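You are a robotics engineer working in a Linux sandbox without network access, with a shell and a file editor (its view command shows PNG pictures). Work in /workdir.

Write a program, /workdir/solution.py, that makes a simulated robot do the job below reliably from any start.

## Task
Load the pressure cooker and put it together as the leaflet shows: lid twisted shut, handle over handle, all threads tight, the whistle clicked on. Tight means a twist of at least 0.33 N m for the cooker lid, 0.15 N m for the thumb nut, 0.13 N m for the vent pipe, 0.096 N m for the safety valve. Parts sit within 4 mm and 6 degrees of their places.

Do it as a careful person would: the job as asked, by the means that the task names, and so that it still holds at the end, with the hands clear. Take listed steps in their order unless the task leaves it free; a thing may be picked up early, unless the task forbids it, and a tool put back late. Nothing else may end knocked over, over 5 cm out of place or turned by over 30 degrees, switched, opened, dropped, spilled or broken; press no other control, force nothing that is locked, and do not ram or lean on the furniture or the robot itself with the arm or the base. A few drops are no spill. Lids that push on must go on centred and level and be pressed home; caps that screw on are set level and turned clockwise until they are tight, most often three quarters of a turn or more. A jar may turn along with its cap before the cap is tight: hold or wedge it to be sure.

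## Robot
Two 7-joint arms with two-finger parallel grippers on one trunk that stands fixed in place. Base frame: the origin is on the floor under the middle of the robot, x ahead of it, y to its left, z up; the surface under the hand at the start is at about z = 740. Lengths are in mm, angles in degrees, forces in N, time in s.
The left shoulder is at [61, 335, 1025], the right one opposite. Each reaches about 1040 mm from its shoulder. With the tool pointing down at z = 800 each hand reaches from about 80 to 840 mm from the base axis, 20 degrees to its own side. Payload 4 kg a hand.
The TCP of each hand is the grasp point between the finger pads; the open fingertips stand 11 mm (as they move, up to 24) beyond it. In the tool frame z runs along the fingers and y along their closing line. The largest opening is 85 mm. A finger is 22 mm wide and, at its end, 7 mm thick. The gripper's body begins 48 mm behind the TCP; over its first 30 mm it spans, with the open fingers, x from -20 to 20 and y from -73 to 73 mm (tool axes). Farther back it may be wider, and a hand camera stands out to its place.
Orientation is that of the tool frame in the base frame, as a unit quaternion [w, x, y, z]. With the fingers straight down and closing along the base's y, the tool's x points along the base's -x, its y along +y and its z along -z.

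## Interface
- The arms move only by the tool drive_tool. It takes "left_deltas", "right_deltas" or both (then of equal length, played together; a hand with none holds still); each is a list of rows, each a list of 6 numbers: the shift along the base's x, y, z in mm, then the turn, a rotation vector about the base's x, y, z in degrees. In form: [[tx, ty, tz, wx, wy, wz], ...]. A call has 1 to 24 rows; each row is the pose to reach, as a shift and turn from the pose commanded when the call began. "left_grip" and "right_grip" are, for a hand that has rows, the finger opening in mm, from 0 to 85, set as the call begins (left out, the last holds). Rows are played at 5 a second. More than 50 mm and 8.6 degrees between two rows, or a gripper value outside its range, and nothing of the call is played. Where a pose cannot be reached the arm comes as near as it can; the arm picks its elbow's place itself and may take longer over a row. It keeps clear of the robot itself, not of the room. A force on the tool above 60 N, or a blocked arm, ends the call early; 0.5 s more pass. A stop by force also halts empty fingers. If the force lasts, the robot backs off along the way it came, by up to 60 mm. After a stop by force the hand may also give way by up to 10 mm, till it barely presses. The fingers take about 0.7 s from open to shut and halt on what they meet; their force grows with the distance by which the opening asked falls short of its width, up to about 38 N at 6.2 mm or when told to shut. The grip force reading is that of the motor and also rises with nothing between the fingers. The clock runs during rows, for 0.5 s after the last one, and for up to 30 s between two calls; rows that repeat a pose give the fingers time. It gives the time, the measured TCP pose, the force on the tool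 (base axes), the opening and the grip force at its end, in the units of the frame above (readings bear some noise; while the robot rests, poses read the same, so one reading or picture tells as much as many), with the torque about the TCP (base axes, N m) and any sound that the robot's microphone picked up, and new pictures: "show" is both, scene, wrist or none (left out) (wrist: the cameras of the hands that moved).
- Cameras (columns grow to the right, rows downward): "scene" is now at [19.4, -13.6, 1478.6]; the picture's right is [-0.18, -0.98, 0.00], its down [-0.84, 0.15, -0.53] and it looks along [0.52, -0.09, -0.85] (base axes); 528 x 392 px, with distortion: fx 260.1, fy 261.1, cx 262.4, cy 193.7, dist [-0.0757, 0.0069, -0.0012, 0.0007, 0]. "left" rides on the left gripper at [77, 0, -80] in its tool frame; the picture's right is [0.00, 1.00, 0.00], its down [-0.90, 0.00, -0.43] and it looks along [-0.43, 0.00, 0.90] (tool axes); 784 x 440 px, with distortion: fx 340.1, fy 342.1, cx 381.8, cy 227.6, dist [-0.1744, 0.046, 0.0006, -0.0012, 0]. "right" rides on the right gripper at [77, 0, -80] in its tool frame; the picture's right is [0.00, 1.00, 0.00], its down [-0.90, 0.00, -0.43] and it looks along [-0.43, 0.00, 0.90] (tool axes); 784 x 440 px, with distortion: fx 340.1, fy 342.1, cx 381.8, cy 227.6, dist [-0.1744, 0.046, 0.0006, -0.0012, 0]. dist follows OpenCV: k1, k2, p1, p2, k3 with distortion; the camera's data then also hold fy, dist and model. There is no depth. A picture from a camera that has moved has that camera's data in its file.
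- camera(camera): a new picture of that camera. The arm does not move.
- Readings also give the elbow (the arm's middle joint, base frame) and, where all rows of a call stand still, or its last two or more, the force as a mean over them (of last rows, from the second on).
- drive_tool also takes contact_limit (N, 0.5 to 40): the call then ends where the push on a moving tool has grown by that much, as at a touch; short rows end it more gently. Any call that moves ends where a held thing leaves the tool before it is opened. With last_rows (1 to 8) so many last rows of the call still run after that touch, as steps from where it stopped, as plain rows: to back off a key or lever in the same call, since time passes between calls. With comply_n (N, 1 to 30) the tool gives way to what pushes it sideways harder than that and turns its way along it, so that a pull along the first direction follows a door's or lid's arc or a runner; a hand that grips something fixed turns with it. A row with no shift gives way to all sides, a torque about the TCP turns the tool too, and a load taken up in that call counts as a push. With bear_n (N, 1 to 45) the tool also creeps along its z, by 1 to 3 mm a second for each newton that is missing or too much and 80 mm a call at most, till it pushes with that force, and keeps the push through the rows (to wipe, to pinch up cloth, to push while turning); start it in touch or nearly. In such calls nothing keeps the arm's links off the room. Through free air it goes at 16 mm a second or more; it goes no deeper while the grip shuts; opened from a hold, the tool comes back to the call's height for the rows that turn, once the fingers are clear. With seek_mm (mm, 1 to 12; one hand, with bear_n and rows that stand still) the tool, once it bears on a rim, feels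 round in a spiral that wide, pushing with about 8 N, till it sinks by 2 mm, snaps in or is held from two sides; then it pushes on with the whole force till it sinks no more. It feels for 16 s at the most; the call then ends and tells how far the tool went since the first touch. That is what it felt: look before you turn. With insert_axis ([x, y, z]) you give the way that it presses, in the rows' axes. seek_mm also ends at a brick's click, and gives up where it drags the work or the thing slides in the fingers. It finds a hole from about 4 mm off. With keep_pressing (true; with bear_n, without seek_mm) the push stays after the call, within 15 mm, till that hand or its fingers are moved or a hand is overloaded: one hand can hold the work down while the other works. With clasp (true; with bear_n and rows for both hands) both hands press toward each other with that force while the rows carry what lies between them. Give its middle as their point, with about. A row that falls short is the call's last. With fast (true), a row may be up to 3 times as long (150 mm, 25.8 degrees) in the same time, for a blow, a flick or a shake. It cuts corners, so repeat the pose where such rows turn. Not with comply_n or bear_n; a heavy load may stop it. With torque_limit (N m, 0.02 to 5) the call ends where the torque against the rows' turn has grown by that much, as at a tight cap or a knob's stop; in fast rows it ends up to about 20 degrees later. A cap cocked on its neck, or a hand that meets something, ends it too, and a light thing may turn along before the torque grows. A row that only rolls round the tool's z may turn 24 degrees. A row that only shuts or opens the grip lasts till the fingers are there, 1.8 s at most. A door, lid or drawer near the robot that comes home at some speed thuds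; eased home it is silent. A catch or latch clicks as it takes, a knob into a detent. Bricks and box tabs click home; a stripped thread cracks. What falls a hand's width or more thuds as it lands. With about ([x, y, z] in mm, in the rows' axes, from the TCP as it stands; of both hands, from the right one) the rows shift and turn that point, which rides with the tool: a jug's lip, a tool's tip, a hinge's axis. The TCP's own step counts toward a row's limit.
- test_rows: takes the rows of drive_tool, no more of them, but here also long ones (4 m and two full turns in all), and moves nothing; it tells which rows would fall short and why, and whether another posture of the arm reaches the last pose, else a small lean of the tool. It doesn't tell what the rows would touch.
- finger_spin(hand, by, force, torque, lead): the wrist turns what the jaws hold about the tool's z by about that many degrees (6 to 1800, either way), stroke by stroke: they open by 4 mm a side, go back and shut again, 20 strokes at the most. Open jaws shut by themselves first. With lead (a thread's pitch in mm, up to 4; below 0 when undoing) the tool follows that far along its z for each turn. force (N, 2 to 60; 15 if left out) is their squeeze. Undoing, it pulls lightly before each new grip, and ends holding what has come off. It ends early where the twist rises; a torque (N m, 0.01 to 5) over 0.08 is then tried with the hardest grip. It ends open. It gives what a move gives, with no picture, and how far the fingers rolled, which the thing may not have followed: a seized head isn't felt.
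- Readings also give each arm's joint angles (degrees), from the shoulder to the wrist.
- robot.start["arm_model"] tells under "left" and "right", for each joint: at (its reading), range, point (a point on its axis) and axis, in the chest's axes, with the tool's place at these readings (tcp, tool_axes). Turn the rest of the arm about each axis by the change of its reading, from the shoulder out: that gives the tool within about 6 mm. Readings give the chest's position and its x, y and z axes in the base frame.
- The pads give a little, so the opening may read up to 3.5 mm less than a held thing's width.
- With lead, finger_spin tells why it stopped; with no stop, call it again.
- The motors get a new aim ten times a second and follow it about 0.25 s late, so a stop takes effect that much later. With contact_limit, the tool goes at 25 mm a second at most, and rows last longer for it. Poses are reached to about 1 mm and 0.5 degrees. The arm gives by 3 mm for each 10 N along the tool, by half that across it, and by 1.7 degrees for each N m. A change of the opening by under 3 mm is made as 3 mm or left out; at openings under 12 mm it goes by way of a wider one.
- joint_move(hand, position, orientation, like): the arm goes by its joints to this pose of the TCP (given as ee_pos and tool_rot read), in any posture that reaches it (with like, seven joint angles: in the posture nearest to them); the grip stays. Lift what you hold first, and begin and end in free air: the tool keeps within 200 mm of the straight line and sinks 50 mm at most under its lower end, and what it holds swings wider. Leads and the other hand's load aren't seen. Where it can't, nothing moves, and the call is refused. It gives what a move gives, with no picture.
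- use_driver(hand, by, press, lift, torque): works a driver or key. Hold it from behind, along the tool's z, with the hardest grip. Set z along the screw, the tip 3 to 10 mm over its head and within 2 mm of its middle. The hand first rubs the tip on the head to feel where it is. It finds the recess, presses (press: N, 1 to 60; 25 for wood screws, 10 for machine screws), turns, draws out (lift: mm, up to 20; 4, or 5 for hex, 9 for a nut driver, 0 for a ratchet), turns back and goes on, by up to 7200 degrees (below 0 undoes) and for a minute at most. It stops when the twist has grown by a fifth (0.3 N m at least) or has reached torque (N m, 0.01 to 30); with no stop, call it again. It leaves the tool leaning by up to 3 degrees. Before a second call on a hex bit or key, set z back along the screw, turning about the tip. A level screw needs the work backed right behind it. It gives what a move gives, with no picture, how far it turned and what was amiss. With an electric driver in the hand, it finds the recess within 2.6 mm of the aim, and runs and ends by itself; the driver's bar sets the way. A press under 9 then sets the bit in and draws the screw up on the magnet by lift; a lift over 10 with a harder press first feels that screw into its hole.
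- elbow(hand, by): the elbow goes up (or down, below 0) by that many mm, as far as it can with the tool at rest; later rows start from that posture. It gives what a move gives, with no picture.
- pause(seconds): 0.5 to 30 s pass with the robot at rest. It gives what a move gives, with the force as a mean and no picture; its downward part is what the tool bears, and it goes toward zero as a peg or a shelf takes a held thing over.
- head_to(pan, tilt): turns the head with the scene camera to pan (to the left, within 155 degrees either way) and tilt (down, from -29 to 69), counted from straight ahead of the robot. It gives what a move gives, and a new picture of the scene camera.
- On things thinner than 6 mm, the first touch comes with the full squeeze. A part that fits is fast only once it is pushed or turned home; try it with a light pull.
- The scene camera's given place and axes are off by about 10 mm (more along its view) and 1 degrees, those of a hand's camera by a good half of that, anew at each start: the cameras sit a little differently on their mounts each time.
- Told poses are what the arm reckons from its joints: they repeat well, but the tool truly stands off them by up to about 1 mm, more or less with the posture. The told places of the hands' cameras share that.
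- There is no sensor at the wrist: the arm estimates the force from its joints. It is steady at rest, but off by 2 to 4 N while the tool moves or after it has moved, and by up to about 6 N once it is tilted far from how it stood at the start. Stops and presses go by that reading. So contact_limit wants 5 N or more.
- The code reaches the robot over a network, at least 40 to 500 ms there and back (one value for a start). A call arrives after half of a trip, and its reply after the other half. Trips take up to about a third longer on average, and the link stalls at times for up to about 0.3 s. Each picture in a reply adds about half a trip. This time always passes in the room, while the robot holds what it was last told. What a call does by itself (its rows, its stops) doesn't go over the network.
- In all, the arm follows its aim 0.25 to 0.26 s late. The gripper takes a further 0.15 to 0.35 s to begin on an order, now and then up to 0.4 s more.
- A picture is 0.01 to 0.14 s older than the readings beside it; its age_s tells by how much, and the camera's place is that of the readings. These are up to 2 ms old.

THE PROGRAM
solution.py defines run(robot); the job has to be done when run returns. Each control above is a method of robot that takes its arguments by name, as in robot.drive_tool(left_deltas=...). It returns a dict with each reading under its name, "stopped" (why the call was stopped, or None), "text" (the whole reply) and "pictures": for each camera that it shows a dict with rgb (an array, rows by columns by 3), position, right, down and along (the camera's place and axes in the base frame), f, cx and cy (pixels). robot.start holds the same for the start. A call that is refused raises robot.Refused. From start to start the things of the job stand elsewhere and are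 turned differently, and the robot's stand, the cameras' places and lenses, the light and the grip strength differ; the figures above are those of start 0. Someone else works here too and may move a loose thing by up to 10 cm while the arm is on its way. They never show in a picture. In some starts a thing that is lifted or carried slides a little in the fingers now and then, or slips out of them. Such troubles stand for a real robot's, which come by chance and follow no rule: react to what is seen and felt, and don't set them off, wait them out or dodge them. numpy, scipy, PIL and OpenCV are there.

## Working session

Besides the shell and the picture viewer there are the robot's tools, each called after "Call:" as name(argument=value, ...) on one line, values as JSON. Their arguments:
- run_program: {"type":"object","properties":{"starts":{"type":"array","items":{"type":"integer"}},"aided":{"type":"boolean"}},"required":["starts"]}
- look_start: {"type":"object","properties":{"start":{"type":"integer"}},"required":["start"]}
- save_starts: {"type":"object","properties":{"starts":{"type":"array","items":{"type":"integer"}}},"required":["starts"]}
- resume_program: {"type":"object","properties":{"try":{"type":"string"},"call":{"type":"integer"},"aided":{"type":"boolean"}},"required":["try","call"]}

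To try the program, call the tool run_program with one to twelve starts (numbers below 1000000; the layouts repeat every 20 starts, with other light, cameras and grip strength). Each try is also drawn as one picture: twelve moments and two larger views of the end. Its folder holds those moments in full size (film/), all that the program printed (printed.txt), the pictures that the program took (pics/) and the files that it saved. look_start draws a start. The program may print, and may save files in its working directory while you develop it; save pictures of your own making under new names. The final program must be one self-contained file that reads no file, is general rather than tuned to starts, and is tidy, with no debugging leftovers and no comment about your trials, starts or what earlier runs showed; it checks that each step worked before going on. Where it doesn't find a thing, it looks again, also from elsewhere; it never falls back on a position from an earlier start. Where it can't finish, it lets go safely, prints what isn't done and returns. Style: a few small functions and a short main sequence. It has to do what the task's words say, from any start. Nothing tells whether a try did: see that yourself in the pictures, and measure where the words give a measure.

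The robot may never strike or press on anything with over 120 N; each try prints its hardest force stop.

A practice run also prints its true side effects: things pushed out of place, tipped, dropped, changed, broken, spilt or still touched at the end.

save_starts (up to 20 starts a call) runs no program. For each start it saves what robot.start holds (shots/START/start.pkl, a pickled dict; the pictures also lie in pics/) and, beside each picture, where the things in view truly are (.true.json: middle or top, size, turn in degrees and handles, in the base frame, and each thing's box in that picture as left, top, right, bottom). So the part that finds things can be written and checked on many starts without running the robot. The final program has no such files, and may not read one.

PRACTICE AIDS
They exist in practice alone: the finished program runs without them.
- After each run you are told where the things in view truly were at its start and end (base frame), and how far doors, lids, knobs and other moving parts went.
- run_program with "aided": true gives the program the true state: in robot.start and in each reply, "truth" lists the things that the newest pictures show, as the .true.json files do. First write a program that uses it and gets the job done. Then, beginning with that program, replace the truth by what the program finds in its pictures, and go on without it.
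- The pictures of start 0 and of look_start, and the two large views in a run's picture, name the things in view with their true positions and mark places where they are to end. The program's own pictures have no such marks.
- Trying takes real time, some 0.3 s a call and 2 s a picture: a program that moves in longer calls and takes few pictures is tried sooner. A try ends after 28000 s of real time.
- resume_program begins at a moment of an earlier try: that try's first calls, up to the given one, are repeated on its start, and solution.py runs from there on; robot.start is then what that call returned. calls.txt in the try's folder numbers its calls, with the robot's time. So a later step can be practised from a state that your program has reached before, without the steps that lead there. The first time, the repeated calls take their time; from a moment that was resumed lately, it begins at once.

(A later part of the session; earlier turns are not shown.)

```bash
cd /workdir/dev; cat p1_geo.py p2_shapes.py p3_vis.py
```

```text
"""Loads a pressure cooker and puts it together with two arms and their hand cameras.

Poses are 4x4 matrices in the base frame (mm, degrees). A part's frame lies in the middle of its
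bottom. A hand's frame lies at its TCP, with z up when the fingers point down, y along the closing
line and the camera on the -x side.
"""
import cv2
import numpy as np
from numpy.linalg import inv, norm
from scipy.ndimage import gaussian_filter1d
from scipy.spatial.transform import Rotation

TABLE, TRAY, TRAVEL = 740., 744., 990.
REACH, WRIST, FINGERTIP = 726., 309.5, 23.5
CAMERA = np.array([-77., 0., 80.])
FLIP = np.diag([-1., 1., -1.])


class Trouble(Exception):
    """A step went wrong."""


# ---------------------------------------------------------------- geometry

def pose(x=0., y=0., z=0., rx=0., ry=0., rz=0.):
    T = np.eye(4)
    T[:3, :3], T[:3, 3] = cv2.Rodrigues(np.radians([rx, ry, rz]))[0], (x, y, z)
    return T


def apply(T, points):
    return np.asarray(points, float) @ T[:3, :3].T + T[:3, 3]


def rotvec(R):
    return Rotation.from_matrix(R).as_rotvec(degrees=True)


def heading(v):
    return np.degrees(np.arctan2(v[1], v[0]))


def wrap(angle, period=360.):
    return (angle + period / 2) % period - period / 2


def lean(T):
    """The turn about a level axis that takes the vertical to T's z."""
    axis = np.cross([0, 0, 1], T[:3, 2])
    return axis / (norm(axis) + 1e-12) * np.degrees(np.arccos(np.clip(T[2, 2], -1, 1)))


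def yaw(T):
    return heading(pose(0, 0, 0, *-lean(T))[:3, :3] @ T[:3, 0])


def level(T, z=None, facing=None):
    """T set upright, at another height or heading if these are given."""
    return pose(T[0, 3], T[1, 3], T[2, 3] if z is None else z, rz=yaw(T) if facing is None else facing)


def apart(A, B):
    return norm(A[:2, 3] - B[:2, 3])


# ---------------------------------------------------------------- what the parts look like
# An edge is a row of point, tangent and the side from which it shows (zero: from any side).

def ring(r, z, side=0, at=(0, 0)):
    a = np.linspace(0, 2 * np.pi, int(14 + r), endpoint=False)
    c, s, o = np.cos(a), np.sin(a), 0 * a
    return np.c_[r * c + at[0], r * s + at[1], o + z, -s, c, o, side * c, side * s, o]


def outline(corners, z, side=0, gap=4.):
    """The edges along a chain of corners that runs counter-clockwise."""
    rows = []
    for a, b in zip(np.array(corners[:-1], float), np.array(corners[1:], float)):
        n = max(3, int(norm(b - a) / gap))
        tx, ty = (b - a) / norm(b - a)
        rows += [[*(a + (b - a) * (i + .5) / n), z, tx, ty, 0, side * ty, -side * tx, 0] for i in range(n)]
    return np.array(rows)


def bar(x0, x1, half, z, side=0):
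    return outline([(x0, -half), (x1, -half), (x1, half), (x0, half), (x0, -half)], z, side)


def hexagon(z, side=0):
    return outline([11.4 * np.array([np.cos(a), np.sin(a)]) for a in np.radians(range(0, 361, 60))], z, side)


def moved(T, edges):
    return np.c_[apply(T, edges[:, :3]), edges[:, 3:6] @ T[:3, :3].T, edges[:, 6:] @ T[:3, :3].T]


class Shape:
    """Edges, thin bright rims, and patches (colour, points that have it, points that have not).

    A shape that is not round repeats after period degrees and has a round core to be found by first.
    """

    def __init__(self, edges, *patches, rims=(), period=0, core=None):
        self.edges, self.patches, self.period, self.core = np.vstack([*rims, *edges]), patches, period, core or self
        self.is_rim = np.arange(len(self.edges)) < sum(map(len, rims))
        r, angle = norm(self.edges[:, :2], axis=1), heading(self.edges.T)
        self.size, self.top = r.max(), self.edges[:, 2].max()
        pieces = [r < 92, r > 92] if r.min() < 76 else [abs(wrap(angle - a)) < 13 for a in range(0, 360, 20)]
        self.hulls = [np.r_[p, p * [1, 1, 0]] for p in (self.edges[piece, :3] for piece in pieces) if len(p)]


RED, YELLOW, DARK, PALE, GREY = range(5)
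SKIRT = [ring(91.3, 16, -1), ring(75, 18), ring(57, 27)]
BOSS = (-35.3, 35.3)
DOME, BRACKET = [*SKIRT, ring(14, 39), ring(12, 28.5, 0, BOSS)], bar(42, 128, 12, 30.5)
LID_SEAT = pose(z=116.7)
HANDLE_SEAT = LID_SEAT @ pose(104, 0, 30.5)
SPOKES = [moved(pose(rz=a), outline([(50, 4), (4, 4), (4, 50)], 5)) for a in (0, 90, 180, 270)]
GRIP_BAR = [bar(-63.7, 87.7, 13.7, 12, -1), bar(-63.7, 87.7, 13.7, 0, 1)]
HOLE = DARK, ring(1, 12), ring(7, 12)
POT_HANDLE = np.vstack([outline([(98, -13), (195, -13), (195, 13), (98, 13)], z, side) for z, side in ((98, -1), (87, 1))])
POT_DARK = DARK, bar(105, 185, 6, 95), outline([(105, -24), (205, -24), (205, 24), (105, 24)], 95)
POT_RIM = [ring(87.2, 125.2, -1), ring(75, 130)]
SEALED_RIM = [ring(86.8, 131, -1), ring(78.6, 131), ring(75, 130)]

POT = Shape([*POT_RIM, POT_HANDLE], POT_DARK, period=360, core=Shape(POT_RIM))
SEALED_POT = Shape([*SEALED_RIM, POT_HANDLE], POT_DARK, period=360, core=Shape(SEALED_RIM))
TRIVET = Shape(SPOKES, rims=[ring(53.7, 17)], period=90, core=Shape([ring(53.7, 17)]))
DAL = Shape([], (YELLOW, ring(35, 26), ring(64, 42)), rims=[ring(54.7, 43.3)])
RICE = Shape([], (PALE, ring(35, 26), ring(64, 42)), (GREY, ring(35, 26), ring(64, 42)), rims=[ring(54.7, 43)])
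COVER = Shape([ring(55.4, 7.3), ring(10.7, 25)], (PALE, ring(40, 7), ring(64, 7)))
GASKET = Shape([ring(86.5, 6, -1), ring(86.5, .5, 1), ring(78.5, 6, 1), ring(78.5, .5, -1)],
               (DARK, ring(82.6, 4), np.r_[ring(72, 4), ring(94, 4)]))
LID = Shape([*DOME, BRACKET], period=360, core=Shape(SKIRT))
SHUT_RIM = Shape([moved(LID_SEAT, edges) for edges in SKIRT])
SHUT_POT = Shape([moved(LID_SEAT, edges) for edges in (*DOME, BRACKET)], period=360, core=SHUT_RIM)
HANDLED_POT = Shape([*(moved(LID_SEAT, edges) for edges in DOME), *(moved(HANDLE_SEAT, edges) for edges in GRIP_BAR)],
                    period=360, core=SHUT_RIM)
HANDLE = Shape([*GRIP_BAR, ring(3.2, 12), ring(3.2, 12, 0, (-50, 0))], HOLE, (DARK, ring(1, 12, 0, (-50, 0)), ring(7, 12, 0, (-50, 0))),
               period=360, core=Shape([ring(3.2, 12)], HOLE))
NUT = Shape([ring(12, 12, -1), ring(12, 0, 1), ring(3, 12)], (YELLOW, ring(7.5, 12), np.r_[ring(18, 6), ring(1, 12)]))
WASHER = Shape([ring(12, 2.4, -1), ring(12, 0, 1), ring(4.25, 2.4, 1)], (RED, ring(8, 2.4), np.r_[ring(16, 2), ring(1, 2)]))
VALVE_CAP = RED, np.r_[ring(1, 15.5), ring(5, 15.5)], ring(12, 12)
VALVE_BODY = YELLOW, ring(9, 11), ring(17, 6)
VALVE = Shape([hexagon(12, -1), hexagon(0, 1), ring(8, 15.5, -1)], VALVE_CAP, VALVE_BODY, period=60,
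              core=Shape([ring(8, 15.5)], VALVE_CAP, VALVE_BODY))
VENT_BODY = GREY, np.r_[ring(7, 12), ring(2, 30)], ring(18, 4)
VENT = Shape([hexagon(12.8), hexagon(0, 1), ring(3.7, 32)], VENT_BODY, period=60,
             core=Shape([ring(10.4, 12.8), ring(3.7, 32)], VENT_BODY))
WHISTLE = Shape([ring(10.5, 32, -1), ring(13, 1.5, 1), ring(12, 23, 1)], (DARK, np.r_[ring(2, 33), ring(8, 33)], ring(19, 28)))


# ---------------------------------------------------------------- seeing

FLAT, FREE = (5, 5, .02, .02, .02, 5), (5, 5, 5, 3, 3, 5)


class View:
    """A picture from a hand's camera; mount corrects the told place of the camera."""

    def __init__(self, picture, mount):
        self.lens, self.told = picture, np.eye(4)
        self.told[:3, :3] = Rotation.from_matrix(np.c_[picture['right'], picture['down'], picture['along']]).as_matrix()
        self.told[:3, 3] = picture['position']
        self.pose = self.told @ mount
        rgb = cv2.GaussianBlur(picture['rgb'].astype(np.float32), (0, 0), .7) + 4
        self.image = np.sqrt(rgb / 255)
        self.free = np.zeros(rgb.shape[:2], np.uint8)
        self.free[6:-6, 6:-6] = 1
        (r, g, b), top, low = cv2.split(rgb), rgb.max(2), rgb.min(2)
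        self.colours = np.array([np.clip((r - np.maximum(g, b)) / top, .2, .5) / .25,
                                 np.clip((np.minimum(r, g) - b) / top, .05, .4) / .25,
                                 -np.log(top) / .5, np.log(low) / .4, -np.clip((top - low) / top, .05, .3) / .1])
        gx, gy = (cv2.Sobel(self.image, -1, *d, scale=1 / 8) for d in ((1, 0), (0, 1)))
        self.grain = np.dstack([(gx * gx - gy * gy).sum(2), (2 * gx * gy).sum(2)])
        self.grain /= (gx * gx + gy * gy).sum(2)[..., None] + .012 ** 2

    def local(self, points):
        return (points - self.pose[:3, 3]) @ self.pose[:3, :3]

    def pixels(self, local):
        depth = np.maximum(local[..., 2], 1)
        x, y = local[..., 0] / depth, local[..., 1] / depth
        k1, k2, p1, p2, k3 = map(float, self.lens['dist'])
        r = np.minimum(x * x + y * y, 3)
        g = 1 + r * (k1 + r * (k2 + r * k3))
        return np.stack([self.lens['f'] * (x * g + 2 * p1 * x * y + p2 * (r + 2 * x * x)) + self.lens['cx'],
                         self.lens['fy'] * (y * g + p1 * (r + 2 * y * y) + 2 * p2 * x * y) + self.lens['cy']], -1)

    def project(self, points):
        return self.pixels(self.local(points))

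    def scale(self, T):
        return self.lens['f'] / norm(self.local(T[:3, 3]))

    def index(self, uv):
        rows, columns = self.free.shape
        return (uv[..., 1] + .5).clip(0, rows - 1).astype(int), (uv[..., 0] + .5).clip(0, columns - 1).astype(int)

    def hide(self, points, margin=3):
        """Marks what lies behind these points' hull as hidden."""
        hull = cv2.convexHull(self.project(points).clip(-4000, 4000).round().astype(np.int32))
        cv2.fillConvexPoly(self.free, hull, 0)
        cv2.polylines(self.free, [hull], True, 0, 2 * margin)

    def hide_shape(self, shape, T, margin=3):
        for hull in shape.hulls:
            self.hide(apply(T, hull), margin)

    def hide_fingers(self, hand, width):
        half = width / 2
        tip = 15 * (half / 42.5) ** 2.3 - 23
        for s in (-1, 1):
            self.hide(apply(hand, [(x, s * y, z) for x in (-11, 11) for y in (half, half + 8) for z in (tip, tip + 40)]))
            self.hide(apply(hand, [(x, s * y, z) for x in (-19, 19)
                                   for y, z in ((half, tip + 38), (half + 27, tip + 38), (10, 55), (75, 55))]))

    def match(self, shape, T, shifts, blur=1.):
        """How well the shape fits at T, shifted by each of the shifts: 0 to 1."""
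        shifts = (shifts @ self.pose[:3, :3]).astype(np.float32)[:, None]

        def sample(rows, most):
            rows = moved(T, rows[::1 + len(rows) // most])
            local = self.local(rows[:, :3]).astype(np.float32) + shifts
            at = self.index(self.pixels(local))
            shows = self.free[at] * (-(local * (rows[:, 6:] @ self.pose[:3, :3])).sum(2) >= 0)
            return rows, local, at, shows / np.maximum(shows.sum(1, keepdims=True), .3 * len(rows))

        if getattr(self, 'blur', None) != blur:
            self.blur, self.blurred = blur, cv2.GaussianBlur(self.grain, (0, 0), blur) * np.hypot(1, blur / 1.4)
        rows, local, at, weight = sample(shape.edges, 90)
        t = rows[:, 3:6] @ self.pose[:3, :3]
        u, v = (t[:, i] - t[:, 2] * local[..., i] / local[..., 2] for i in (0, 1))
        grain = self.blurred[at]
        score = (weight * (grain[..., 0] * (v * v - u * u) - grain[..., 1] * 2 * u * v) / (u * u + v * v + 1e-6)).sum(1)
        score = .2 + .8 * score.clip(0, 1)
        for colour, inside, outside in shape.patches:
            (*_, a, wa), (*_, b, wb) = sample(inside, 24), sample(outside, 24)
            seen = wa.sum(1) * wb.sum(1)
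            contrast = (self.colours[colour][a] * wa).sum(1) * wb.sum(1) - (self.colours[colour][b] * wb).sum(1) * wa.sum(1)
            score = score * (.3 + .7 * seen * np.tanh(1.5 * contrast.clip(0)))
        return score

    def search(self, shape, T, radius):
        """The best place of the shape within radius of T, in T's plane, and its score."""
        scale = self.scale(T)
        step = max(np.clip(shape.size / 25, 1.2, 2.5), 1.6 / scale)
        blur = max(1., .6 * step * scale)
        grid = np.mgrid[-radius:radius + .1:step, -radius:radius + .1:step].reshape(2, -1).T
        shifts = grid[norm(grid, axis=1) <= radius] @ T[:3, :2].T
        scores = np.concatenate([self.match(shape.core, T, part, blur) for part in np.array_split(shifts, 1 + len(shifts) // 5000)])
        turns = wrap(np.arange(0, shape.period or 1, np.degrees(1.5 * step / shape.size)), shape.period or 360)
        shifts = shifts[np.argsort(-scores)[:min(len(shifts) // 6 + 1, 1000)]]
        scores = np.array([self.match(shape, T @ pose(rz=a), shifts, blur) for a in turns])
        i, j = np.unravel_index(scores.argmax(), scores.shape)
        return pose(*shifts[j]) @ T @ pose(rz=turns[i]), scores[i, j]

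    def trace(self, shape, T, reach):
        """For the edge points that show: the points, the pixels of the picture's edges near them, normals, weights."""
        edges, rows = shape.edges, moved(T, shape.edges)
        uv = self.project(rows[:, :3])
        keep = (self.free[self.index(uv)] > 0) & (((self.pose[:3, 3] - rows[:, :3]) * rows[:, 6:]).sum(1) >= 0)
        if not keep.any():
            return edges[keep, :3], uv[keep], uv[keep], np.zeros(0)
        rows, uv = rows[keep], uv[keep]
        along = self.project(rows[:, :3] + .1 * rows[:, 3:6]) - uv
        along /= norm(along, axis=1, keepdims=True)
        normal = along[:, ::-1] * [1, -1]
        d = np.arange(-reach - 4, reach + 4.01, .5)
        line = uv[:, None] + d[:, None] * normal[:, None]
        profile = sum(cv2.remap(self.image, (line + k * along[:, None]).astype(np.float32), None, cv2.INTER_CUBIC)
                      for k in (-1.5, 0, 1.5)) / 3
        slope = norm(profile[:, 2:] - profile[:, :-2], axis=2)
        sigma = 1.6 * np.hypot(1, self.scale(T))
        ridge = -3 * sigma * gaussian_filter1d(profile[:, 1:-1].min(2), sigma, order=2)
        slope = np.where(shape.is_rim[keep, None], ridge, slope)
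        before, here, after, d = slope[:, 6:-8], slope[:, 7:-7], slope[:, 8:-6], d[8:-8]
        peaks = here * (here >= before) * (here >= after) * np.exp(-.7 * (d / reach) ** 2)
        best = np.arange(len(uv)), peaks.argmax(1)
        fine = (before - after)[best] / np.minimum((before - 2 * here + after)[best], -1e-6)
        offset = d[best[1]] + .25 * fine.clip(-1, 1)
        return edges[keep, :3], uv + offset[:, None] * normal, normal, (peaks[best] / .03 - .25).clip(0, 1)

    def misses(self, T, points, uv, normal, weight):
        return ((self.project(apply(T, points)) - uv) * normal).sum(1)

    def met(self, shape, T):
        """The share of the shape's edge points that lie on edges of the picture."""
        trace = self.trace(shape, T, 3)
        good = (trace[3] > .2) & (abs(self.misses(T, *trace)) < 1 + .25 * self.scale(T))
        return good.sum() / max(len(good), .25 * len(shape.edges))


def solve(errors, weight, x, spread, scale):
    """One robust least squares step: makes errors(x) small while x stays within about spread of zero."""
    e, step = errors(x), 0 * x
    J = np.array([errors(x + .01 * unit) - errors(x - .01 * unit) for unit in np.eye(len(x))]).T / .02
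    for _ in range(8):
        w = weight / (1 + ((e + J @ step) / scale) ** 2)
        step = -np.linalg.solve(J.T @ (w[:, None] * J) + np.diag(spread ** -2.), J.T @ (w * e) + x / spread ** 2)
    return x + step


def refine(views, shape, T, spread=FLAT, pivot=None, reaches=(6, 3, 2), seen=None):
    """Fits the shape's edges to the views, from T on; gives the pose and the worst view's share of edges met.

    spread tells how far it may shift along and turn about the axes of pivot (T itself, if none);
    seen holds the pose that each view suggests by itself.
    """
    pivot = T if pivot is None else pivot
    offset, x = inv(pivot) @ T, np.zeros(6)
    for reach in reaches:
        traces = [view.trace(shape, T, reach) for view, T in zip(views, seen or [pivot @ pose(*x) @ offset] * len(views))]
        seen = None
        weight = np.concatenate([trace[3] for trace in traces])

        def errors(x):
            T = pivot @ pose(*x) @ offset
            return np.concatenate([view.misses(T, *trace) for view, trace in zip(views, traces)])

        x = solve(errors, weight, x, np.array(spread, float), reach / 4)
    T = pivot @ pose(*x) @ offset
    return T, min(view.met(shape, T) for view in views)
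```

```bash
cd /workdir/dev; cat p4_cal.py p5_arm.py p6_find.py
```

```text
def calibrate(views, shape, T):
    """Finds how the camera truly sits on its hand from views of one thing near T.

    Gives the mount, the thing's pose and the worst view's share of edges that were met.
    """
    def errors(x):
        for view in views:
            view.pose = view.told @ pose(*x[:6])
        return np.concatenate([view.misses(T @ pose(*x[6:]), *trace) for view, trace in zip(views, traces)])

    x, spread = np.zeros(12), np.array([6, 6, 10, .7, .7, .7, 30, 30, .3, .1, .1, 5])
    for reach in (50, 10, 6, 3, 2):
        if reach > 10:
            found = [max((view.search(shape.core, T @ pose(z=z), reach) for z in range(-24, 25, 6)), key=lambda f: f[1])[0]
                     for view in views]
            traces = [view.trace(shape.core, place, 4) for view, place in zip(views, found)]
        else:
            traces = [view.trace(shape, T @ pose(*x[6:]), reach) for view in views]
        x = solve(errors, np.concatenate([trace[3] for trace in traces]), x, spread, reach / 4)
        errors(x)
    T = T @ pose(*x[6:])
    return pose(*x[:6]), level(T), min(view.met(shape, T) for view in views)


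# ---------------------------------------------------------------- moving

class Arm:
    def __init__(self, robot, name, pot, things):
        self.robot, self.name, self.pot, self.things = robot, name, pot, things
        self.side = 1 if name == 'left' else -1
        self.shoulder = np.array([61., 335. * self.side, 1025.])
        self.mount, self.part, self.held, self.heard = np.eye(4), None, None, ''
        self.read(robot.start)

    def read(self, reply):
        def get(key):
            return np.array(reply[f'{self.name}_{key}'], float)

        self.pose = pose(*get('ee_pos'))
        self.pose[:3, :3] = Rotation.from_quat(np.roll(get('tool_rot'), -1)).as_matrix() @ FLIP
        self.aim, self.width, self.joints = self.pose, float(get('gripper_width')), get('joint angles')
        self.force, self.torque = get('contact_force'), get('torque')
        self.heard += ' '.join(line for line in reply['text'].split('\n') if line.startswith('heard'))
        return reply

    def bearing(self, T):
        return heading(T[:3, 3] - self.shoulder)

    def easy_yaw(self, T):
        """The yaw at T that puts the wrist in the middle of its range."""
        return self.bearing(T) + 180

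    def overreach(self, T):
        return norm(apply(T, [0, 0, WRIST]) - self.shoulder) - REACH

    def within_reach(self, T):
        back = pose(rz=self.bearing(T))[:3, 0] * -3
        for _ in range(100):
            if self.overreach(T) < -4:
                break
            T = pose(*back) @ T
        return T

    def drive(self, path, grip=None, **options):
        """Plays one row for each pose; tells whether they were played to their end."""
        aim = self.aim
        options[self.name + '_deltas'] = [[*(T - aim)[:3, 3].tolist(), *rotvec(T[:3, :3] @ aim[:3, :3].T).tolist()] for T in path]
        if grip is not None:
            options[self.name + '_grip'] = float(grip)
        reply = self.read(self.robot.drive_tool(**options))
        whole = not reply['stopped'] and 'short by' not in reply['text']
        if whole and 'bear_n' not in options:
            self.aim = path[-1]
        if self.part and (self.width < self.part.width - 2.5 or 'left the tool' in reply['text']):
            name, self.part = self.part.name, None
            raise Trouble(f'the {name} slipped from the fingers')
        return whole

    def move(self, *goals, step=45., swing=8., rest=0, **options):
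        """Goes in straight lines through the goals, turning the way that the wrist allows."""
        path, start, roll = [], self.aim, self.joints[6]
        for goal in goals:
            spin = wrap(yaw(goal) - yaw(start))
            roll -= self.side * (spin - wrap(self.bearing(goal) - self.bearing(start)))
            if abs(roll) > 190:
                spin, roll = spin + 360 * self.side * np.sign(roll), wrap(roll)
            way, tilt = (goal - start)[:3, 3], lean(goal) - lean(start)
            rows = int(np.ceil(max(1, norm(way) / step, np.hypot(spin, norm(tilt)) / swing)))
            path += [pose(*start[:3, 3] + t * way, *lean(start) + t * tilt) @ pose(rz=yaw(start) + t * spin)
                     for t in np.arange(1, rows + 1) / rows]
            start = goal
        path += [start] * rest
        return all(self.drive(path[i:i + 24], **options) for i in range(0, len(path), 24))

    def go(self, *goals, **options):
        if not self.move(*goals, **options):
            raise Trouble(f'the {self.name} arm did not get where it was sent')

    def travel(self, goal, **options):
        """Goes up, across and down, over everything if the way is long."""
        def raised(T):
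            return self.within_reach(pose(z=max(0, height - T[2, 3])) @ T)

        height = TRAVEL if apart(self.aim, goal) > 150 else min(TRAVEL, max(self.aim[2, 3], goal[2, 3]))
        stops = [raised(T) for T in (self.aim, goal) if T[2, 3] < height - 1]
        self.go(*stops, goal, step=30 if self.part else 45, rest=1, **options)

    def settle(self, goal):
        """Goes to the goal and takes out what the arm falls short by."""
        self.travel(goal)
        for _ in range(2):
            if norm((goal - self.pose)[:3, 3]) > .25:
                self.go(pose(*(goal - self.pose)[:3, 3]) @ self.aim)

    def rise(self, by, **options):
        return self.move(self.within_reach(pose(z=by) @ self.aim), step=25, **options)

    def lower(self, by, force=6, step=2.):
        """Goes down until it touches, by so much at most."""
        return not self.move(pose(z=-by) @ self.aim, step=step, contact_limit=force)

    def grip(self, opening):
        if opening:
            self.part = None
        self.move(self.aim, grip=opening)
        return self.width

    def park(self):
        goal = pose(400, 400 * self.side, 1080, rz=120 * self.side)
        if self.aim[2, 3] < TRAVEL:
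            self.rise(TRAVEL - self.aim[2, 3])
        if (self.joints[6] < 0 or abs(self.joints[2]) > 45) and apart(self.aim, goal) > 1:
            turn = np.roll(Rotation.from_matrix(goal[:3, :3] @ FLIP).as_quat(), 1)
            try:
                self.read(self.robot.joint_move(hand=self.name, position=goal[:3, 3].tolist(), orientation=turn.tolist(),
                                                like=[-10, 12, 0, 85, 0, 85, 50]))
            except self.robot.Refused:
                pass
        self.move(goal)

    def vantage(self, target, distance, facing=None, aside=0., pitch=0.):
        """A pose from which the camera has the target well in view."""
        facing = self.easy_yaw(target) if facing is None else facing
        out = pose(rz=self.bearing(target))[:3, 1]
        sight = np.array([.3, aside, -.95])
        for away in range(0, 41, 4):
            T = pose(*target[:3, 3], *-away * out) @ pose(rz=facing) @ pose(ry=-pitch) @ pose(*-distance * sight / norm(sight) - CAMERA)
            if self.overreach(T) < -8:
                break
        return self.within_reach(T)

    def look(self, place=None, **options):
        """Takes a picture, from place if one is given, and measures anew how a held part lies in the hand."""
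        if place is not None:
            self.travel(place, **options)
        view = View(self.robot.camera(camera=self.name)['pictures'][self.name], self.mount)
        view.hide_fingers(self.pose, self.width)
        if self.part:
            shape, T = self.part.shape, self.pose @ self.held
            spread = (2, .5, 1.5, 1, 3, 2) if shape.size > 20 else (2, .2, .05, .05, .1, 2)
            fits = [refine([view], shape, start, spread, self.pose @ pose(z=-18), reaches)
                    for start, reaches in ((T, (5, 3, 2)), (T, (16, 8, 4, 2)), (view.search(shape, T, 10)[0], (8, 4, 2)))]
            T, met = max(fits, key=lambda fit: fit[1] + .08 * (fit is fits[0]))
            if met > .4:
                self.held = inv(self.pose) @ T
            view.hide_shape(shape, self.pose @ self.held, 5)
        return view



# ---------------------------------------------------------------- finding and picking

class Part:
    """A thing of the job: its look, its grips (hand poses in its own frame) and where it was last seen."""

    def __init__(self, name, shape, opening, width, grips, floor=TRAY):
        self.name, self.shape, self.opening, self.width, self.grips, self.floor = name, shape, opening, width, grips, floor
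        self.pose, self.tried, self.mistaken = None, [], []


def around(step, y, z, first=0):
    return [pose(rz=a) @ pose(0, y, z) for a in range(first, first + 360, step)]


def others(arm, part):
    return [thing for thing in (arm.pot, *arm.things) if thing is not part and thing.pose is not None]


def spot(arm, view, part, near, radius):
    """The part's pose within radius of near, if the view shows it there."""
    for other in others(arm, part):
        if near[2, 3] < TRAY + 11:
            view.hide_shape(other.shape, other.pose)
    T, score = view.search(part.shape, level(near, facing=0), radius)
    return refine([view], part.shape, T)[0] if score > .45 else None


def survey(arm, parts):
    """Looks over the arm's side of the table until all of the parts have been seen."""
    middle = arm.pot.pose if arm.pot.pose is not None else pose(500)
    for x, y, z, facing in ((0, 190, 1120, 90), (0, 400, 1050, 90), (60, 230, 1080, 180), (-40, 0, 1100, 90), (-120, 300, 1080, 180)):
        if all(part.pose is not None for part in parts):
            break
        place = pose(middle[0, 3] + x, middle[1, 3] + y * arm.side, z, rz=facing * arm.side)
        view = arm.look(arm.within_reach(place), grip=85)
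        for part in parts:
            if part.pose is None:
                for T in part.mistaken:
                    view.hide_shape(part.shape, T)
                part.pose = spot(arm, view, part, level(place, part.floor) @ pose(60), 340)


def side_on(arm, T):
    """The yaw, from T's, that has the camera at T's side and is the easier on the wrist."""
    return 90 * np.sign(wrap(arm.easy_yaw(T) - yaw(T)))


def close_look(arm, part, aside=-.3):
    top, facing = part.pose @ pose(z=part.shape.top), None
    if part.shape.size > 100:
        top, facing, aside = top @ pose(25), yaw(top) + side_on(arm, top), aside / 3
    return arm.look(arm.vantage(top, 170 + min(1.5 * part.shape.size, 80), facing, aside), grip=85)


def locate(arm, part):
    """Finds the part where it was last seen, or near there, or anywhere; gives the view that shows it."""
    for attempt in range(6):
        survey(arm, [part])
        if part.pose is None:
            break
        last, view = part.pose, close_look(arm, part, .3 if attempt % 2 else -.3)
        T = spot(arm, view, part, last, 15)
        if T is not None and view.met(part.shape, T) > .5:
            part.pose = T
            return view
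        part.pose = spot(arm, view, part, level(last, part.floor), 140)
        if attempt > 1:
            part.pose = None
            part.mistaken.append(last)
    raise Trouble(f'the {part.name} is not to be seen')


def clash(hand, opening, points):
    """How deep the hand, with a margin round it, reaches into things that stand up to these points."""
    x, y, z = apply(inv(hand), points).T
    boxes = (-11, 11, opening / 2 + 8, -FINGERTIP), (-19, 19, opening / 2 + 27, 15), (-40, 40, 75, 45), (-100, 65, 45, 75)
    return max(0, *(np.min([x - x0, x1 - x, half - abs(y), z - low], 0).max() + 8 for x0, x1, half, low in boxes))


def choose_grip(arm, part):
    """The grip that is easy on the wrist, clear of other things and has not failed yet."""
    def cost(grip):
        hand = level(part.pose @ grip)
        return (abs(wrap(yaw(hand) - arm.easy_yaw(hand))) + 30 * clash(hand, part.opening, points)
                + 20 * max(0, arm.overreach(hand)) + sum(150 for facing in part.tried if abs(wrap(yaw(hand) - facing)) < 40))

    points = np.vstack([[[0, 0, 0]], *(apply(thing.pose, thing.shape.edges[:, :3]) for thing in others(arm, part))])
    return min(part.grips, key=cost)


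def measure(views, part):
    """Fixes the part's pose from two views; a level part is taken to stand on the nearest known surface."""
    seen = [part.pose, views[1].search(part.shape, part.pose, 10)[0]]
    spread = FREE if part.shape.size > 20 else (5, 5, 5, .1, .1, 5)
    T, met = refine(views, part.shape, part.pose, spread, reaches=(6, 6, 3, 2), seen=seen)
    floor = min(TABLE, TRAY, part.floor, key=lambda z: abs(z - T[2, 3]) - 2 * (z == part.floor))
    if norm(lean(T)) < 2.5 and abs(T[2, 3] - floor) < 3:
        T, met = refine(views, part.shape, level(T, floor))
    if met < .4:
        raise Trouble(f'the {part.name} is not where it was')
    part.pose = T


def pick(arm, part):
    view = locate(arm, part)
    grip = choose_grip(arm, part)
    above = level(part.pose @ grip, part.pose[2, 3] + part.shape.top + 55 + min(part.shape.size / 2, 50))
    measure([view, arm.look(arm.within_reach(above), grip=part.opening)], part)
    goal = level(part.pose @ grip)
    arm.settle(arm.within_reach(pose(z=part.shape.top + 4 + FINGERTIP - grip[2, 3]) @ goal))
    if not arm.move(pose(*(goal - arm.pose)[:3, 3]) @ arm.aim, step=4, contact_limit=6):
        if arm.pose[2, 3] > goal[2, 3] + 4:
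            part.tried.append(yaw(goal))
            raise Trouble(f'the fingers met something at the {part.name}')
        arm.rise(1)
    if abs(arm.grip(0) - part.width) > 2.5:
        arm.grip(part.opening)
        raise Trouble(f'the {part.name} was not gripped')
    arm.part, arm.held = part, inv(level(goal, arm.pose[2, 3])) @ part.pose


def put_back(arm):
    """Sets what the hand holds down where it came from."""
    part = arm.part
    goal = level(part.pose @ inv(arm.held))
    arm.travel(arm.within_reach(pose(z=30) @ goal))
    arm.move(pose(z=-12) @ goal, step=3, contact_limit=5)
    arm.grip(part.opening)
    arm.rise(60)
```

```bash
cd /workdir/dev; cat p7_job.py; cat d0.py d2.py b.sh mk.sh h.py
```

```text
# ---------------------------------------------------------------- the steps

def track(views, pot, shape=None):
    T, met = refine(views, shape or pot.shape, pot.pose, (5, 5, .02, .02, .02, 1), reaches=(10, 5, 3, 2))
    if met < .4:
        raise Trouble('the pot is not where it was')
    pot.pose = T


def carry(arm, seat, facing=None):
    """The hand's pose that has the held part at seat; a round part is turned so that the hand has this yaw."""
    return (seat if facing is None else level(seat, facing=facing + yaw(arm.held))) @ inv(arm.held)


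def align(arm, place, *shifts):
    """Looks at the pot from each shift of the hand's pose place(), fixing both it and the held part."""
    views = []
    for shift in shifts:
        goal = place()
        views.append(arm.look(arm.within_reach(pose(*level(goal)[:3, :3] @ shift) @ goal)))
        track(views, arm.pot)


def inspect(arm, part, seat, spread=FREE):
    """Checks that the part sits at seat on the pot, and gives where it does."""
    pot = arm.pot
    for aside in (0, -.6, .6):
        view = close_look(arm, pot, aside)
        track([view], pot)
        T, met = refine([view], part.shape, view.search(part.shape, pot.pose @ seat, 6)[0], spread)
        found = inv(pot.pose) @ T
        if met > .4 and norm((found - seat)[:3, 3]) < 4 and norm(lean(found)) < 6:
            return found
    part.pose = T if met > .4 else None
    raise Trouble(f'the {part.name} does not sit right')


def load(arm, pan, height, tilt):
    """Lowers a pan into the pot, leaning the hand so that its body clears the wall."""
    def seat():
        return level(pot.pose @ pot.stack, TABLE + height, facing) @ pose(y=-1.5 * (pan.shape is TRIVET))

    def leaning(angle):
        return seat() @ pose(0, 51) @ pose(rx=-angle) @ pose(0, -51)

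    pot, facing = arm.pot, arm.easy_yaw(arm.pot.pose)
    align(arm, lambda: carry(arm, level(seat(), 880), facing), (40, 30, 30), (0, 0, 0))
    hand = inv(arm.held @ pose(rz=-yaw(arm.held)))
    arm.go(level(seat(), 900 - hand[2, 3]) @ hand, step=20, contact_limit=8)
    arm.go(pose(z=8) @ leaning(tilt) @ hand, step=10, swing=3, contact_limit=8)
    arm.settle(pose(z=8) @ leaning(tilt) @ hand)
    arm.lower(11, force=5)
    arm.part = None
    arm.move(arm.aim, arm.aim, pose(*3 * (tilt > 5) * seat()[:3, 1]) @ arm.aim, rest=1, grip=13)
    if pan.shape is DAL:
        for k in (.33, .67, 1):
            rim = apply(leaning(tilt * (1 - k)), [0, -55.5, 42])
            arm.move(pose(*rim, rz=facing) @ pose(rx=-tilt - k * 12) @ pose(0, 6, 16), step=4, swing=2, contact_limit=8)
    arm.move(arm.aim @ pose(z=30), step=15)
    arm.move(level(seat(), 960), step=30)
    offset = inspect(arm, pan, pose(z=height))[:2, 3]
    pot.stack = pose(*offset * max(0, 1 - .7 / (norm(offset) + 1e-6)))


def lay(arm, part, height):
    """Lays the cover or the gasket down level."""
    def place(z=880):
        return carry(arm, level(pot.pose @ offset, z), facing)

    pot, facing = arm.pot, arm.easy_yaw(arm.pot.pose)
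    offset = pot.stack if part.shape is COVER else np.eye(4)
    align(arm, place, (40, 30, 30), (0, 0, 0))
    arm.settle(place(TABLE + height + 10))
    arm.lower(14, force=5)
    arm.grip(part.width + 10)
    arm.rise(80)
    if part.shape is GASKET:
        pot.shape = SEALED_POT
    inspect(arm, part, pose(z=height))


def set_lid(arm, lid):
    """Sets the lid on, turned back from the pot's handle so that its lugs pass the flange."""
    pot, seat = arm.pot, pose(z=.8, rz=46) @ LID_SEAT
    view = arm.look(pose(z=25) @ carry(arm, pot.pose @ seat))
    T, met = refine([view], Shape([POT_HANDLE[POT_HANDLE[:, 0] > 140]]), pot.pose, (5, 5, .02, .02, .02, .02))
    log('  handle check', (T - pot.pose)[:3, 3], met)
    if met < .4 or apart(T, pot.pose) > 4:
        raise Trouble('the pot is not where it was')
    arm.settle(pose(z=17) @ carry(arm, pot.pose @ seat))
    arm.lower(22, step=2.5)
    if (arm.pose @ arm.held - pot.pose @ seat)[2, 3] > 3:
        raise Trouble('the lid does not go down')
    arm.grip(lid.opening)
    arm.rise(50)


def twist(arm):
    """Turns the lid shut by its bracket, bearing down so that the pot stays."""
    pot, grip = arm.pot, LID_SEAT @ pose(79, 0, 44, rz=180)
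    shut, pot.pose, pot.shape = yaw(pot.pose), pot.pose @ pose(rz=46), SHUT_POT
    locate(arm, pot)
    arm.travel(pose(z=40) @ pot.pose @ grip, grip=40)
    arm.go(pot.pose @ grip, step=5, contact_limit=8)
    arm.grip(0)
    angle = wrap(yaw(pot.pose) - shut) + 2
    arm.drive([pot.pose @ pose(rz=-a) @ grip for a in np.r_[0, 0, np.linspace(0, angle, 16)]], bear_n=20)
    pot.pose = level(arm.pose @ inv(grip), TABLE)
    log('twist', angle, arm.force, arm.torque.round(2).tolist(), arm.torque[2] + np.cross((arm.pose - pot.pose)[:3, 3], arm.force)[2] / 1000)
    arm.grip(40)
    arm.rise(50)
    locate(arm, pot)
    log('shut', [(t['name'], t['yaw']) for t in arm.robot.truth if 'cooker' in t['name']])


def slip_on(arm, seat, stud, facing, entered):
    """Lowers the held part over a stud of this height, feeling for it; entered is the most that may then be left."""
    def place():
        T = arm.pot.pose @ seat
        hand = pose(rz=yaw(T) + facing)
        return pose(*T[:3, 3] - apply(hand, arm.held[:3, 3])) @ hand

    align(arm, place, (0, 0, stud + 30), (0, 0, stud + 3))
    for miss in ((0, 0), (.8, 0), (-.8, 0), (0, .7), (0, -.7), (1.6, 0), (-1.6, 0)):
        arm.settle(place() @ pose(*miss, stud + 2))
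        arm.lower(stud + 5, step=1.5)
        gap = (arm.pose - place())[2, 3]
        log('  slip', miss, 'gap %.1f' % gap, arm.force, (inv(place()) @ arm.pose)[:3, 3])
        if gap < entered:
            return
        arm.rise(3)
    raise Trouble(f'the {arm.part.name} does not go onto its stud')


def mount_handle(arm, handle):
    slip_on(arm, HANDLE_SEAT, 22, 180 * round(yaw(arm.held) / 180), 5)
    arm.grip(42)
    arm.rise(50)
    arm.pot.shape = HANDLED_POT
    inspect(arm, handle, HANDLE_SEAT)


def drop_washer(arm, washer, seat):
    slip_on(arm, seat, 12.5, side_on(arm, arm.pot.pose), 4)
    arm.grip(33)
    arm.rise(40)
    inspect(arm, washer, seat, FLAT)


def screw(arm, part, seat, torque):
    def spin(**how):
        reply = arm.read(arm.robot.finger_spin(hand=arm.name, lead=1.25, **how))
        log('  spin', list(how.values()), reply['fingers rolled'], (reply['stopped'] or '')[-30:], fmt(arm.pose), arm.joints[[2, 6]])
        return reply['stopped'] or ''

    slip_on(arm, seat, 10, side_on(arm, arm.pot.pose), 8.8)
    arm.part = None
    for _ in range(4):
        why = spin(by=1800, force=10, torque=.06)
        if why:
            break
    tight = 'torque' in why and any('torque' in spin(by=12, force=60, torque=torque) for _ in range(6))
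    arm.grip(38)
    arm.park()
    inspect(arm, part, seat, FLAT)
    log('  after', [(t['name'], t['yaw']) for t in arm.robot.truth if 'cooker' in t['name']])
    if not tight:
        raise Trouble(f'the {part.name} is not tight')


def click_on(arm, whistle):
    seat = LID_SEAT @ pose(z=57.3)
    arm.heard = ''
    slip_on(arm, seat, 18, side_on(arm, arm.pot.pose), 12)
    for _ in range(8):
        if 'snap' not in arm.heard and arm.force[2] < 17:
            arm.move(pose(z=-2) @ arm.aim)
            log('  push', fmt(arm.pose), arm.force)
    arm.grip(38)
    arm.rise(40)
    if 'snap' not in arm.heard:
        arm.grip(0)
        arm.lower(40)
        for _ in range(10):
            if 'snap' not in arm.heard and arm.force[2] < 48:
                arm.move(pose(z=-2) @ arm.aim)
                log('  press', fmt(arm.pose), arm.force)
        arm.rise(40)
    inspect(arm, whistle, seat, FLAT)
    if 'snap' not in arm.heard:
        raise Trouble('the whistle has not clicked')


def fit(arm, part, step, *details):
    """Picks the part and does its step, trying anew after trouble."""
    for attempt in range(4):
        try:
            if attempt or step is set_lid:
                locate(arm, arm.pot)
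            pick(arm, part)
            arm.rise(40)
            step(arm, part, *details)
            arm.things.remove(part)
            return
        except Trouble as trouble:
            print(trouble)
            arm.rise(40)
            if arm.part:
                put_back(arm)
    raise Trouble(f'the {part.name} is not in place')


CALIBRATION = (-100, 320, 0, 0), (-90, 210, .35, -15), (-30, 200, -.3, 10), (30, 300, 0, -20), (90, 210, .3, 0), (100, 320, -.4, 10)


def get_bearings(arm):
    """Finds the pot with the head's camera and calibrates the hand's camera on it."""
    for tilt in (55, 48, 62):
        view = View(arm.robot.head_to(pan=0, tilt=tilt)['pictures']['scene'], np.eye(4))
        T = view.search(POT, pose(500, 0, TABLE), 300)[0]
        top = T @ pose(z=125)
        views = [arm.look(arm.vantage(top, distance, arm.easy_yaw(top) + arm.side * turn, aside, pitch), grip=85)
                 for turn, distance, aside, pitch in CALIBRATION]
        mount, T, met = calibrate(views, POT, T)
        if met > .65:
            arm.mount, arm.pot.pose = mount, level(T, TABLE)
            return
        arm.park()
    raise Trouble('the pot is not to be seen')


def run(robot):
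    pot = Part('pot', POT, 30, 12, around(15, -81, 141.5), TABLE)
    pot.stack = np.eye(4)
    trivet = Part('trivet', TRIVET, 20, 3.6, around(90, -53.5, 30, 45))
    dal = Part('dal pan', DAL, 20, 4.3, around(15, -53.5, 54))
    rice = Part('rice pan', RICE, 20, 4.3, around(15, -53.5, 54))
    cover = Part('cover', COVER, 40, 21.6, around(15, 0, 36))
    gasket = Part('gasket', GASKET, 24, 8.8, around(90, -82.6, 24, 45), 752)
    lid = Part('lid', LID, 44, 29, [pose(z=52, rz=225)])
    handle = Part('handle', HANDLE, 45, 28.1, [pose(12, 0, 25.5, rz=a) for a in (0, 180)], 752)
    nuts = [Part('thumb nut', NUT, 38, 24.8, around(15, 0, 26.3)) for _ in range(2)]
    washers = [Part('washer', WASHER, 38, 24.8, around(180, 0, 22, 90), 752) for _ in range(2)]
    valve = Part('safety valve', VALVE, 38, 20, around(60, 0, 26.3))
    vent = Part('vent pipe', VENT, 38, 20, around(60, 0, 26.3))
    whistle = Part('whistle', WHISTLE, 38, 26.8, around(15, 0, 31))
    lefts, rights = [cover, lid, *washers, *nuts, valve, handle], [dal, gasket, rice, trivet, whistle, vent]
    things = lefts + rights
    left, right = Arm(robot, 'left', pot, things), Arm(robot, 'right', pot, things)
    try:
        left.park()
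        right.park()
        get_bearings(left)
        survey(left, lefts)
        left.park()
        get_bearings(right)
        survey(right, rights)
        fit(right, trivet, load, 4, 21)
        fit(right, dal, load, 16, 13)
        fit(right, rice, load, 54, 2)
        right.park()
        fit(left, cover, lay, 92)
        left.park()
        fit(right, gasket, lay, 125)
        right.park()
        fit(left, lid, set_lid)
        twist(left)
        fit(left, handle, mount_handle)
        fit(left, nuts[0], screw, LID_SEAT @ pose(54, 0, 43), .2)
        fit(left, nuts[1], screw, LID_SEAT @ pose(104, 0, 43), .2)
        fit(left, washers[0], drop_washer, LID_SEAT @ pose(0, 0, 39))
        fit(left, washers[1], drop_washer, LID_SEAT @ pose(*BOSS, 28.5))
        fit(left, valve, screw, LID_SEAT @ pose(*BOSS, 31.5), .14)
        left.park()
        fit(right, vent, screw, LID_SEAT @ pose(0, 0, 42), .18)
        fit(right, whistle, click_on)
    except Trouble as trouble:
        print('Not done:', trouble)
    left.park()
    right.park()

import pickle
np.set_printoptions(precision=1, suppress=True, linewidth=200)
STD = ('clock', 'left_', 'right_', 'chest', 'head', 'left joints', 'right joints', 'taken', 'fingers rolled', 'strokes')
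LOG = open('dev.txt', 'w')
def log(*a):
    print(*a, file=LOG, flush=True)
class Spy:
    def __init__(s, robot):
        s._r, s.start, s.Refused, s.n, s.truth, s.clock = robot, robot.start, robot.Refused, 0, [], 0
        s.log = open('log.txt', 'w')
    def __getattr__(s, name):
        def f(**kw):
            try: r = getattr(s._r, name)(**kw)
            except s.Refused as e:
                log('  REFUSED', name, e); raise
            s.n += 1; s.clock = r.get('clock', s.clock)
            if r.get('pictures'): s.truth = r.get('truth') or []
            s.log.write(f'#{s.n} {name} { {k: (np.round(v[-1], 1).tolist(), len(v)) if "deltas" in k else v for k, v in kw.items()} }\n{r["text"]}\n'); s.log.flush()
            extra = [l for l in r['text'].split('\n') if l and not l.startswith(STD) and not ('changed by as much' in l and 'hand on' not in l)]
            if extra and not ("contact" in extra[0] or "push" in extra[0] or name == "finger_spin"): log(f'  #{s.n} {name}:', ' | '.join(extra).replace('the commanded pose now lies on the row\'s line, as far along as the tool got', '').replace('the commanded pose is now the measured one', '')[:200])
            return r
        return f
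def tpose(t):
    n = t['name']; z = t['foot_top_z'][0]
    if t['tilt'] and n not in ('pressure cooker', 'cooker lid'): z = t['centre'][2] - t['size'][2] / 2 + .5
    return pose(*t['centre'][:2], z, rz=t['yaw'] + 90) @ pose({'pressure cooker': -53.5, 'cooker lid': -18, 'lid handle': -12}.get(n, 0))
def fmt(T):
    return '[%.1f %.1f %.1f] y%.1f t%.1f' % (*T[:3, 3], yaw(T), norm(lean(T)))
def versus(robot, name, T, period=0):
    ts = [t for t in robot.truth if t['name'] == name]
    if not ts: return fmt(T)
    t = min(ts, key=lambda t: norm((tpose(t) - T)[:3, 3])); P = tpose(t)
    return fmt(T) + ' err %s' % (T - P)[:3, 3] + (' %.1f' % wrap(yaw(T) - yaw(P), period) if period else '') + (' tt%d' % t['tilt'] if t['tilt'] else '')
_look = Arm.look
def look(self, place=None, **options):
    before = self.held
    view = _look(self, place, **options)
    view.n = self.robot.n
    lens = {k: v for k, v in view.lens.items() if k != 'rgb'}
    part = self.part and self.part.name
    pickle.dump(dict(lens=lens, png=cv2.imencode('.png', view.lens['rgb'])[1], hand=self.pose, width=self.width, mount=self.mount, arm=self.name,
                     part=part, before=before, held=self.held, truth=self.robot.truth), open('v%04d.pkl' % view.n, 'wb'))
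    if part: log(f'  #{view.n} held', fmt(self.held), '|', versus(self.robot, part, self.pose @ self.held, self.part.shape.period))
    return view
Arm.look = look

TN = {'pot': 'pressure cooker', 'trivet': 'ring trivet', 'cover': 'pan cover', 'lid': 'cooker lid', 'handle': 'lid handle', 'washer': 'fibre washer', 'whistle': 'whistle weight'}
_versus = versus
def versus(robot, name, T, period=0): return _versus(robot, TN.get(name, name), T, period)
G = {}
def wrapf(name, after):
    f = globals()[name]
    def g(*a, **k):
        try: r = f(*a, **k)
        except Trouble as e:
            log(f'  !{name} #{G["r"].n}:', e); raise
        after(r, *a, **k); return r
    globals()[name] = g
def vs(part):
    if part.pose is None: return None
    if part.shape in (SHUT_POT, HANDLED_POT): return versus(G['r'], 'lid', part.pose @ LID_SEAT, 360)
    return versus(G['r'], part.name, part.pose, part.shape.period)
def mets(views, part): return ' '.join('%.2f' % v.met(part.shape, part.pose) for v in views)
wrapf('measure', lambda r, views, part: log('  measure', [v.n for v in views], vs(part), 'met', mets(views, part)))
wrapf('track', lambda r, views, base: log('  track', [v.n for v in views], vs(base), 'met', mets(views, base)))
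wrapf('locate', lambda r, arm, part: part is arm.pot and log('  locate', r.n, vs(part), 'met', mets([r], part)))
wrapf('inspect', lambda r, arm, part, seat, *a: log('  inspect', fmt(inv(seat) @ r), '|', versus(G['r'], part.name, arm.pot.pose @ r, part.shape.period)))
wrapf('get_bearings', lambda r, arm: log('cal', arm.name, arm.mount[:3, 3], rotvec(arm.mount[:3, :3]).round(2).tolist(), vs(arm.pot)))
wrapf('pick', lambda r, arm, part: log('  picked #%d' % G['r'].n, 'w', arm.width, 'held', fmt(arm.held), 'yaw %.0f j7 %.0f' % (yaw(arm.pose), arm.joints[6])))
_fit = fit
def fit(arm, part, *a):
    log(f'== {part.name} #{G["r"].n} t{G["r"].clock:.0f}'); _fit(arm, part, *a)
_spot = spot
def spot(arm, view, part, near, radius):
    T = _spot(arm, view, part, near, radius)
    if T is None or 20 < radius < 300: log('  spot', view.n, part.name, radius, None if T is None else versus(G['r'], part.name, T))
    return T
_lower = Arm.lower
def lower(self, *a, **k):
    r = _lower(self, *a, **k); log('  lower #%d' % G['r'].n, r, fmt(self.pose @ self.held), self.force); return r
Arm.lower = lower
_run = run
def run(robot):
    G['r'] = Spy(robot); _run(G['r']); log('clock', G['r'].clock)
#!/bin/bash
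cd /workdir/dev; ./mk.sh p1_geo.py p2_shapes.py p3_vis.py p4_cal.py p5_arm.py p6_find.py p7_job.py d0.py d2.py "$@"; cd /tmp; python3 -c "exec(open('/workdir/solution.py').read())"; python3 -m pyflakes /workdir/solution.py 2>/dev/null | grep -v redefinition | head
#!/bin/bash
cat "$@" > /workdir/solution.py
import pickle,time,sys,os
for f in ('p1_geo','p2_shapes','p3_vis','p4_cal','p6_find'): exec(open(f'/workdir/dev/{f}.py').read())
np.set_printoptions(precision=1, suppress=True, linewidth=200)
SH={'pressure cooker':POT,'ring trivet':TRIVET,'dal pan':DAL,'rice pan':RICE,'pan cover':COVER,'gasket':GASKET,'cooker lid':LID,'lid handle':HANDLE,'thumb nut':NUT,'fibre washer':WASHER,'safety valve':VALVE,'vent pipe':VENT,'whistle weight':WHISTLE}
def tpose(t):
    n=t['name']; a=t['yaw']+90; z=t['foot_top_z'][0]
    if n=='lid handle': z=t['centre'][2]-6
    return pose(*t['centre'][:2],z,rz=a)@pose({'pressure cooker':-53.5,'cooker lid':-18,'lid handle':-12}.get(n,0))
def oldmount(h,s):
    f=f'/workdir/dev/mount_{h}{s}.pkl'
    return pose(*pickle.load(open(f,'rb'))) if os.path.exists(f) else None
def load(f,mount):
    p,t=pickle.load(open('/workdir/runs/'+f+'.pkl','rb'))
    v=View(p,mount); P,R=p['tcp']; H=np.eye(4); H[:3,:3]=R@FLIP; H[:3,3]=P; v.hand=H; v.hide_fingers(H,p['width'])
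    return v,t
def draw(v,items,sc=2,crop=None,mask=True):
    im=v.lens['rgb'][...,::-1].copy()
    if mask: im[(cv2.morphologyEx(v.free,cv2.MORPH_GRADIENT,np.ones((2,2),np.uint8))>0)]=(255,0,255)
    im=cv2.resize(im,None,fx=sc,fy=sc,interpolation=cv2.INTER_CUBIC)
    for sh,T in items:
        pts=v.trace(sh,T,2)[0]
        for p in (v.project(apply(T,pts))+.5)*sc-.5: cv2.circle(im,tuple(np.round(p*16).astype(int)),14,(0,255,0),-1,cv2.LINE_AA,4)
    if crop is not None:
        c=(v.project(crop[0])*sc).astype(np.float32); im=cv2.getRectSubPix(im,crop[1],tuple(c))
    return im
def sheet(ims,cols,name='a'):
    while len(ims)%cols: ims.append(ims[0]*0)
    cv2.imwrite(f'/workdir/pics/{name}.png',np.vstack([np.hstack(ims[i:i+cols]) for i in range(0,len(ims),cols)]))
import glob
def vload(run,n,mount=None):
    d=pickle.load(open(glob.glob(f'/workdir/runs/{run}/v{n:04d}.pkl')[0],'rb'))
    lens=dict(d['lens'],rgb=cv2.imdecode(d['png'],1)); v=View(lens,d['mount'] if mount is None else mount); v.hide_fingers(d['hand'],d['width']); v.d=d; v.hand=d['hand']
    return v
def vnums(run): return sorted(int(f[-8:-4]) for f in glob.glob(f'/workdir/runs/{run}/v*.pkl'))
def vtruth(v,name): return [tpose(t) for t in v.d['truth'] if t['name']==name]
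```

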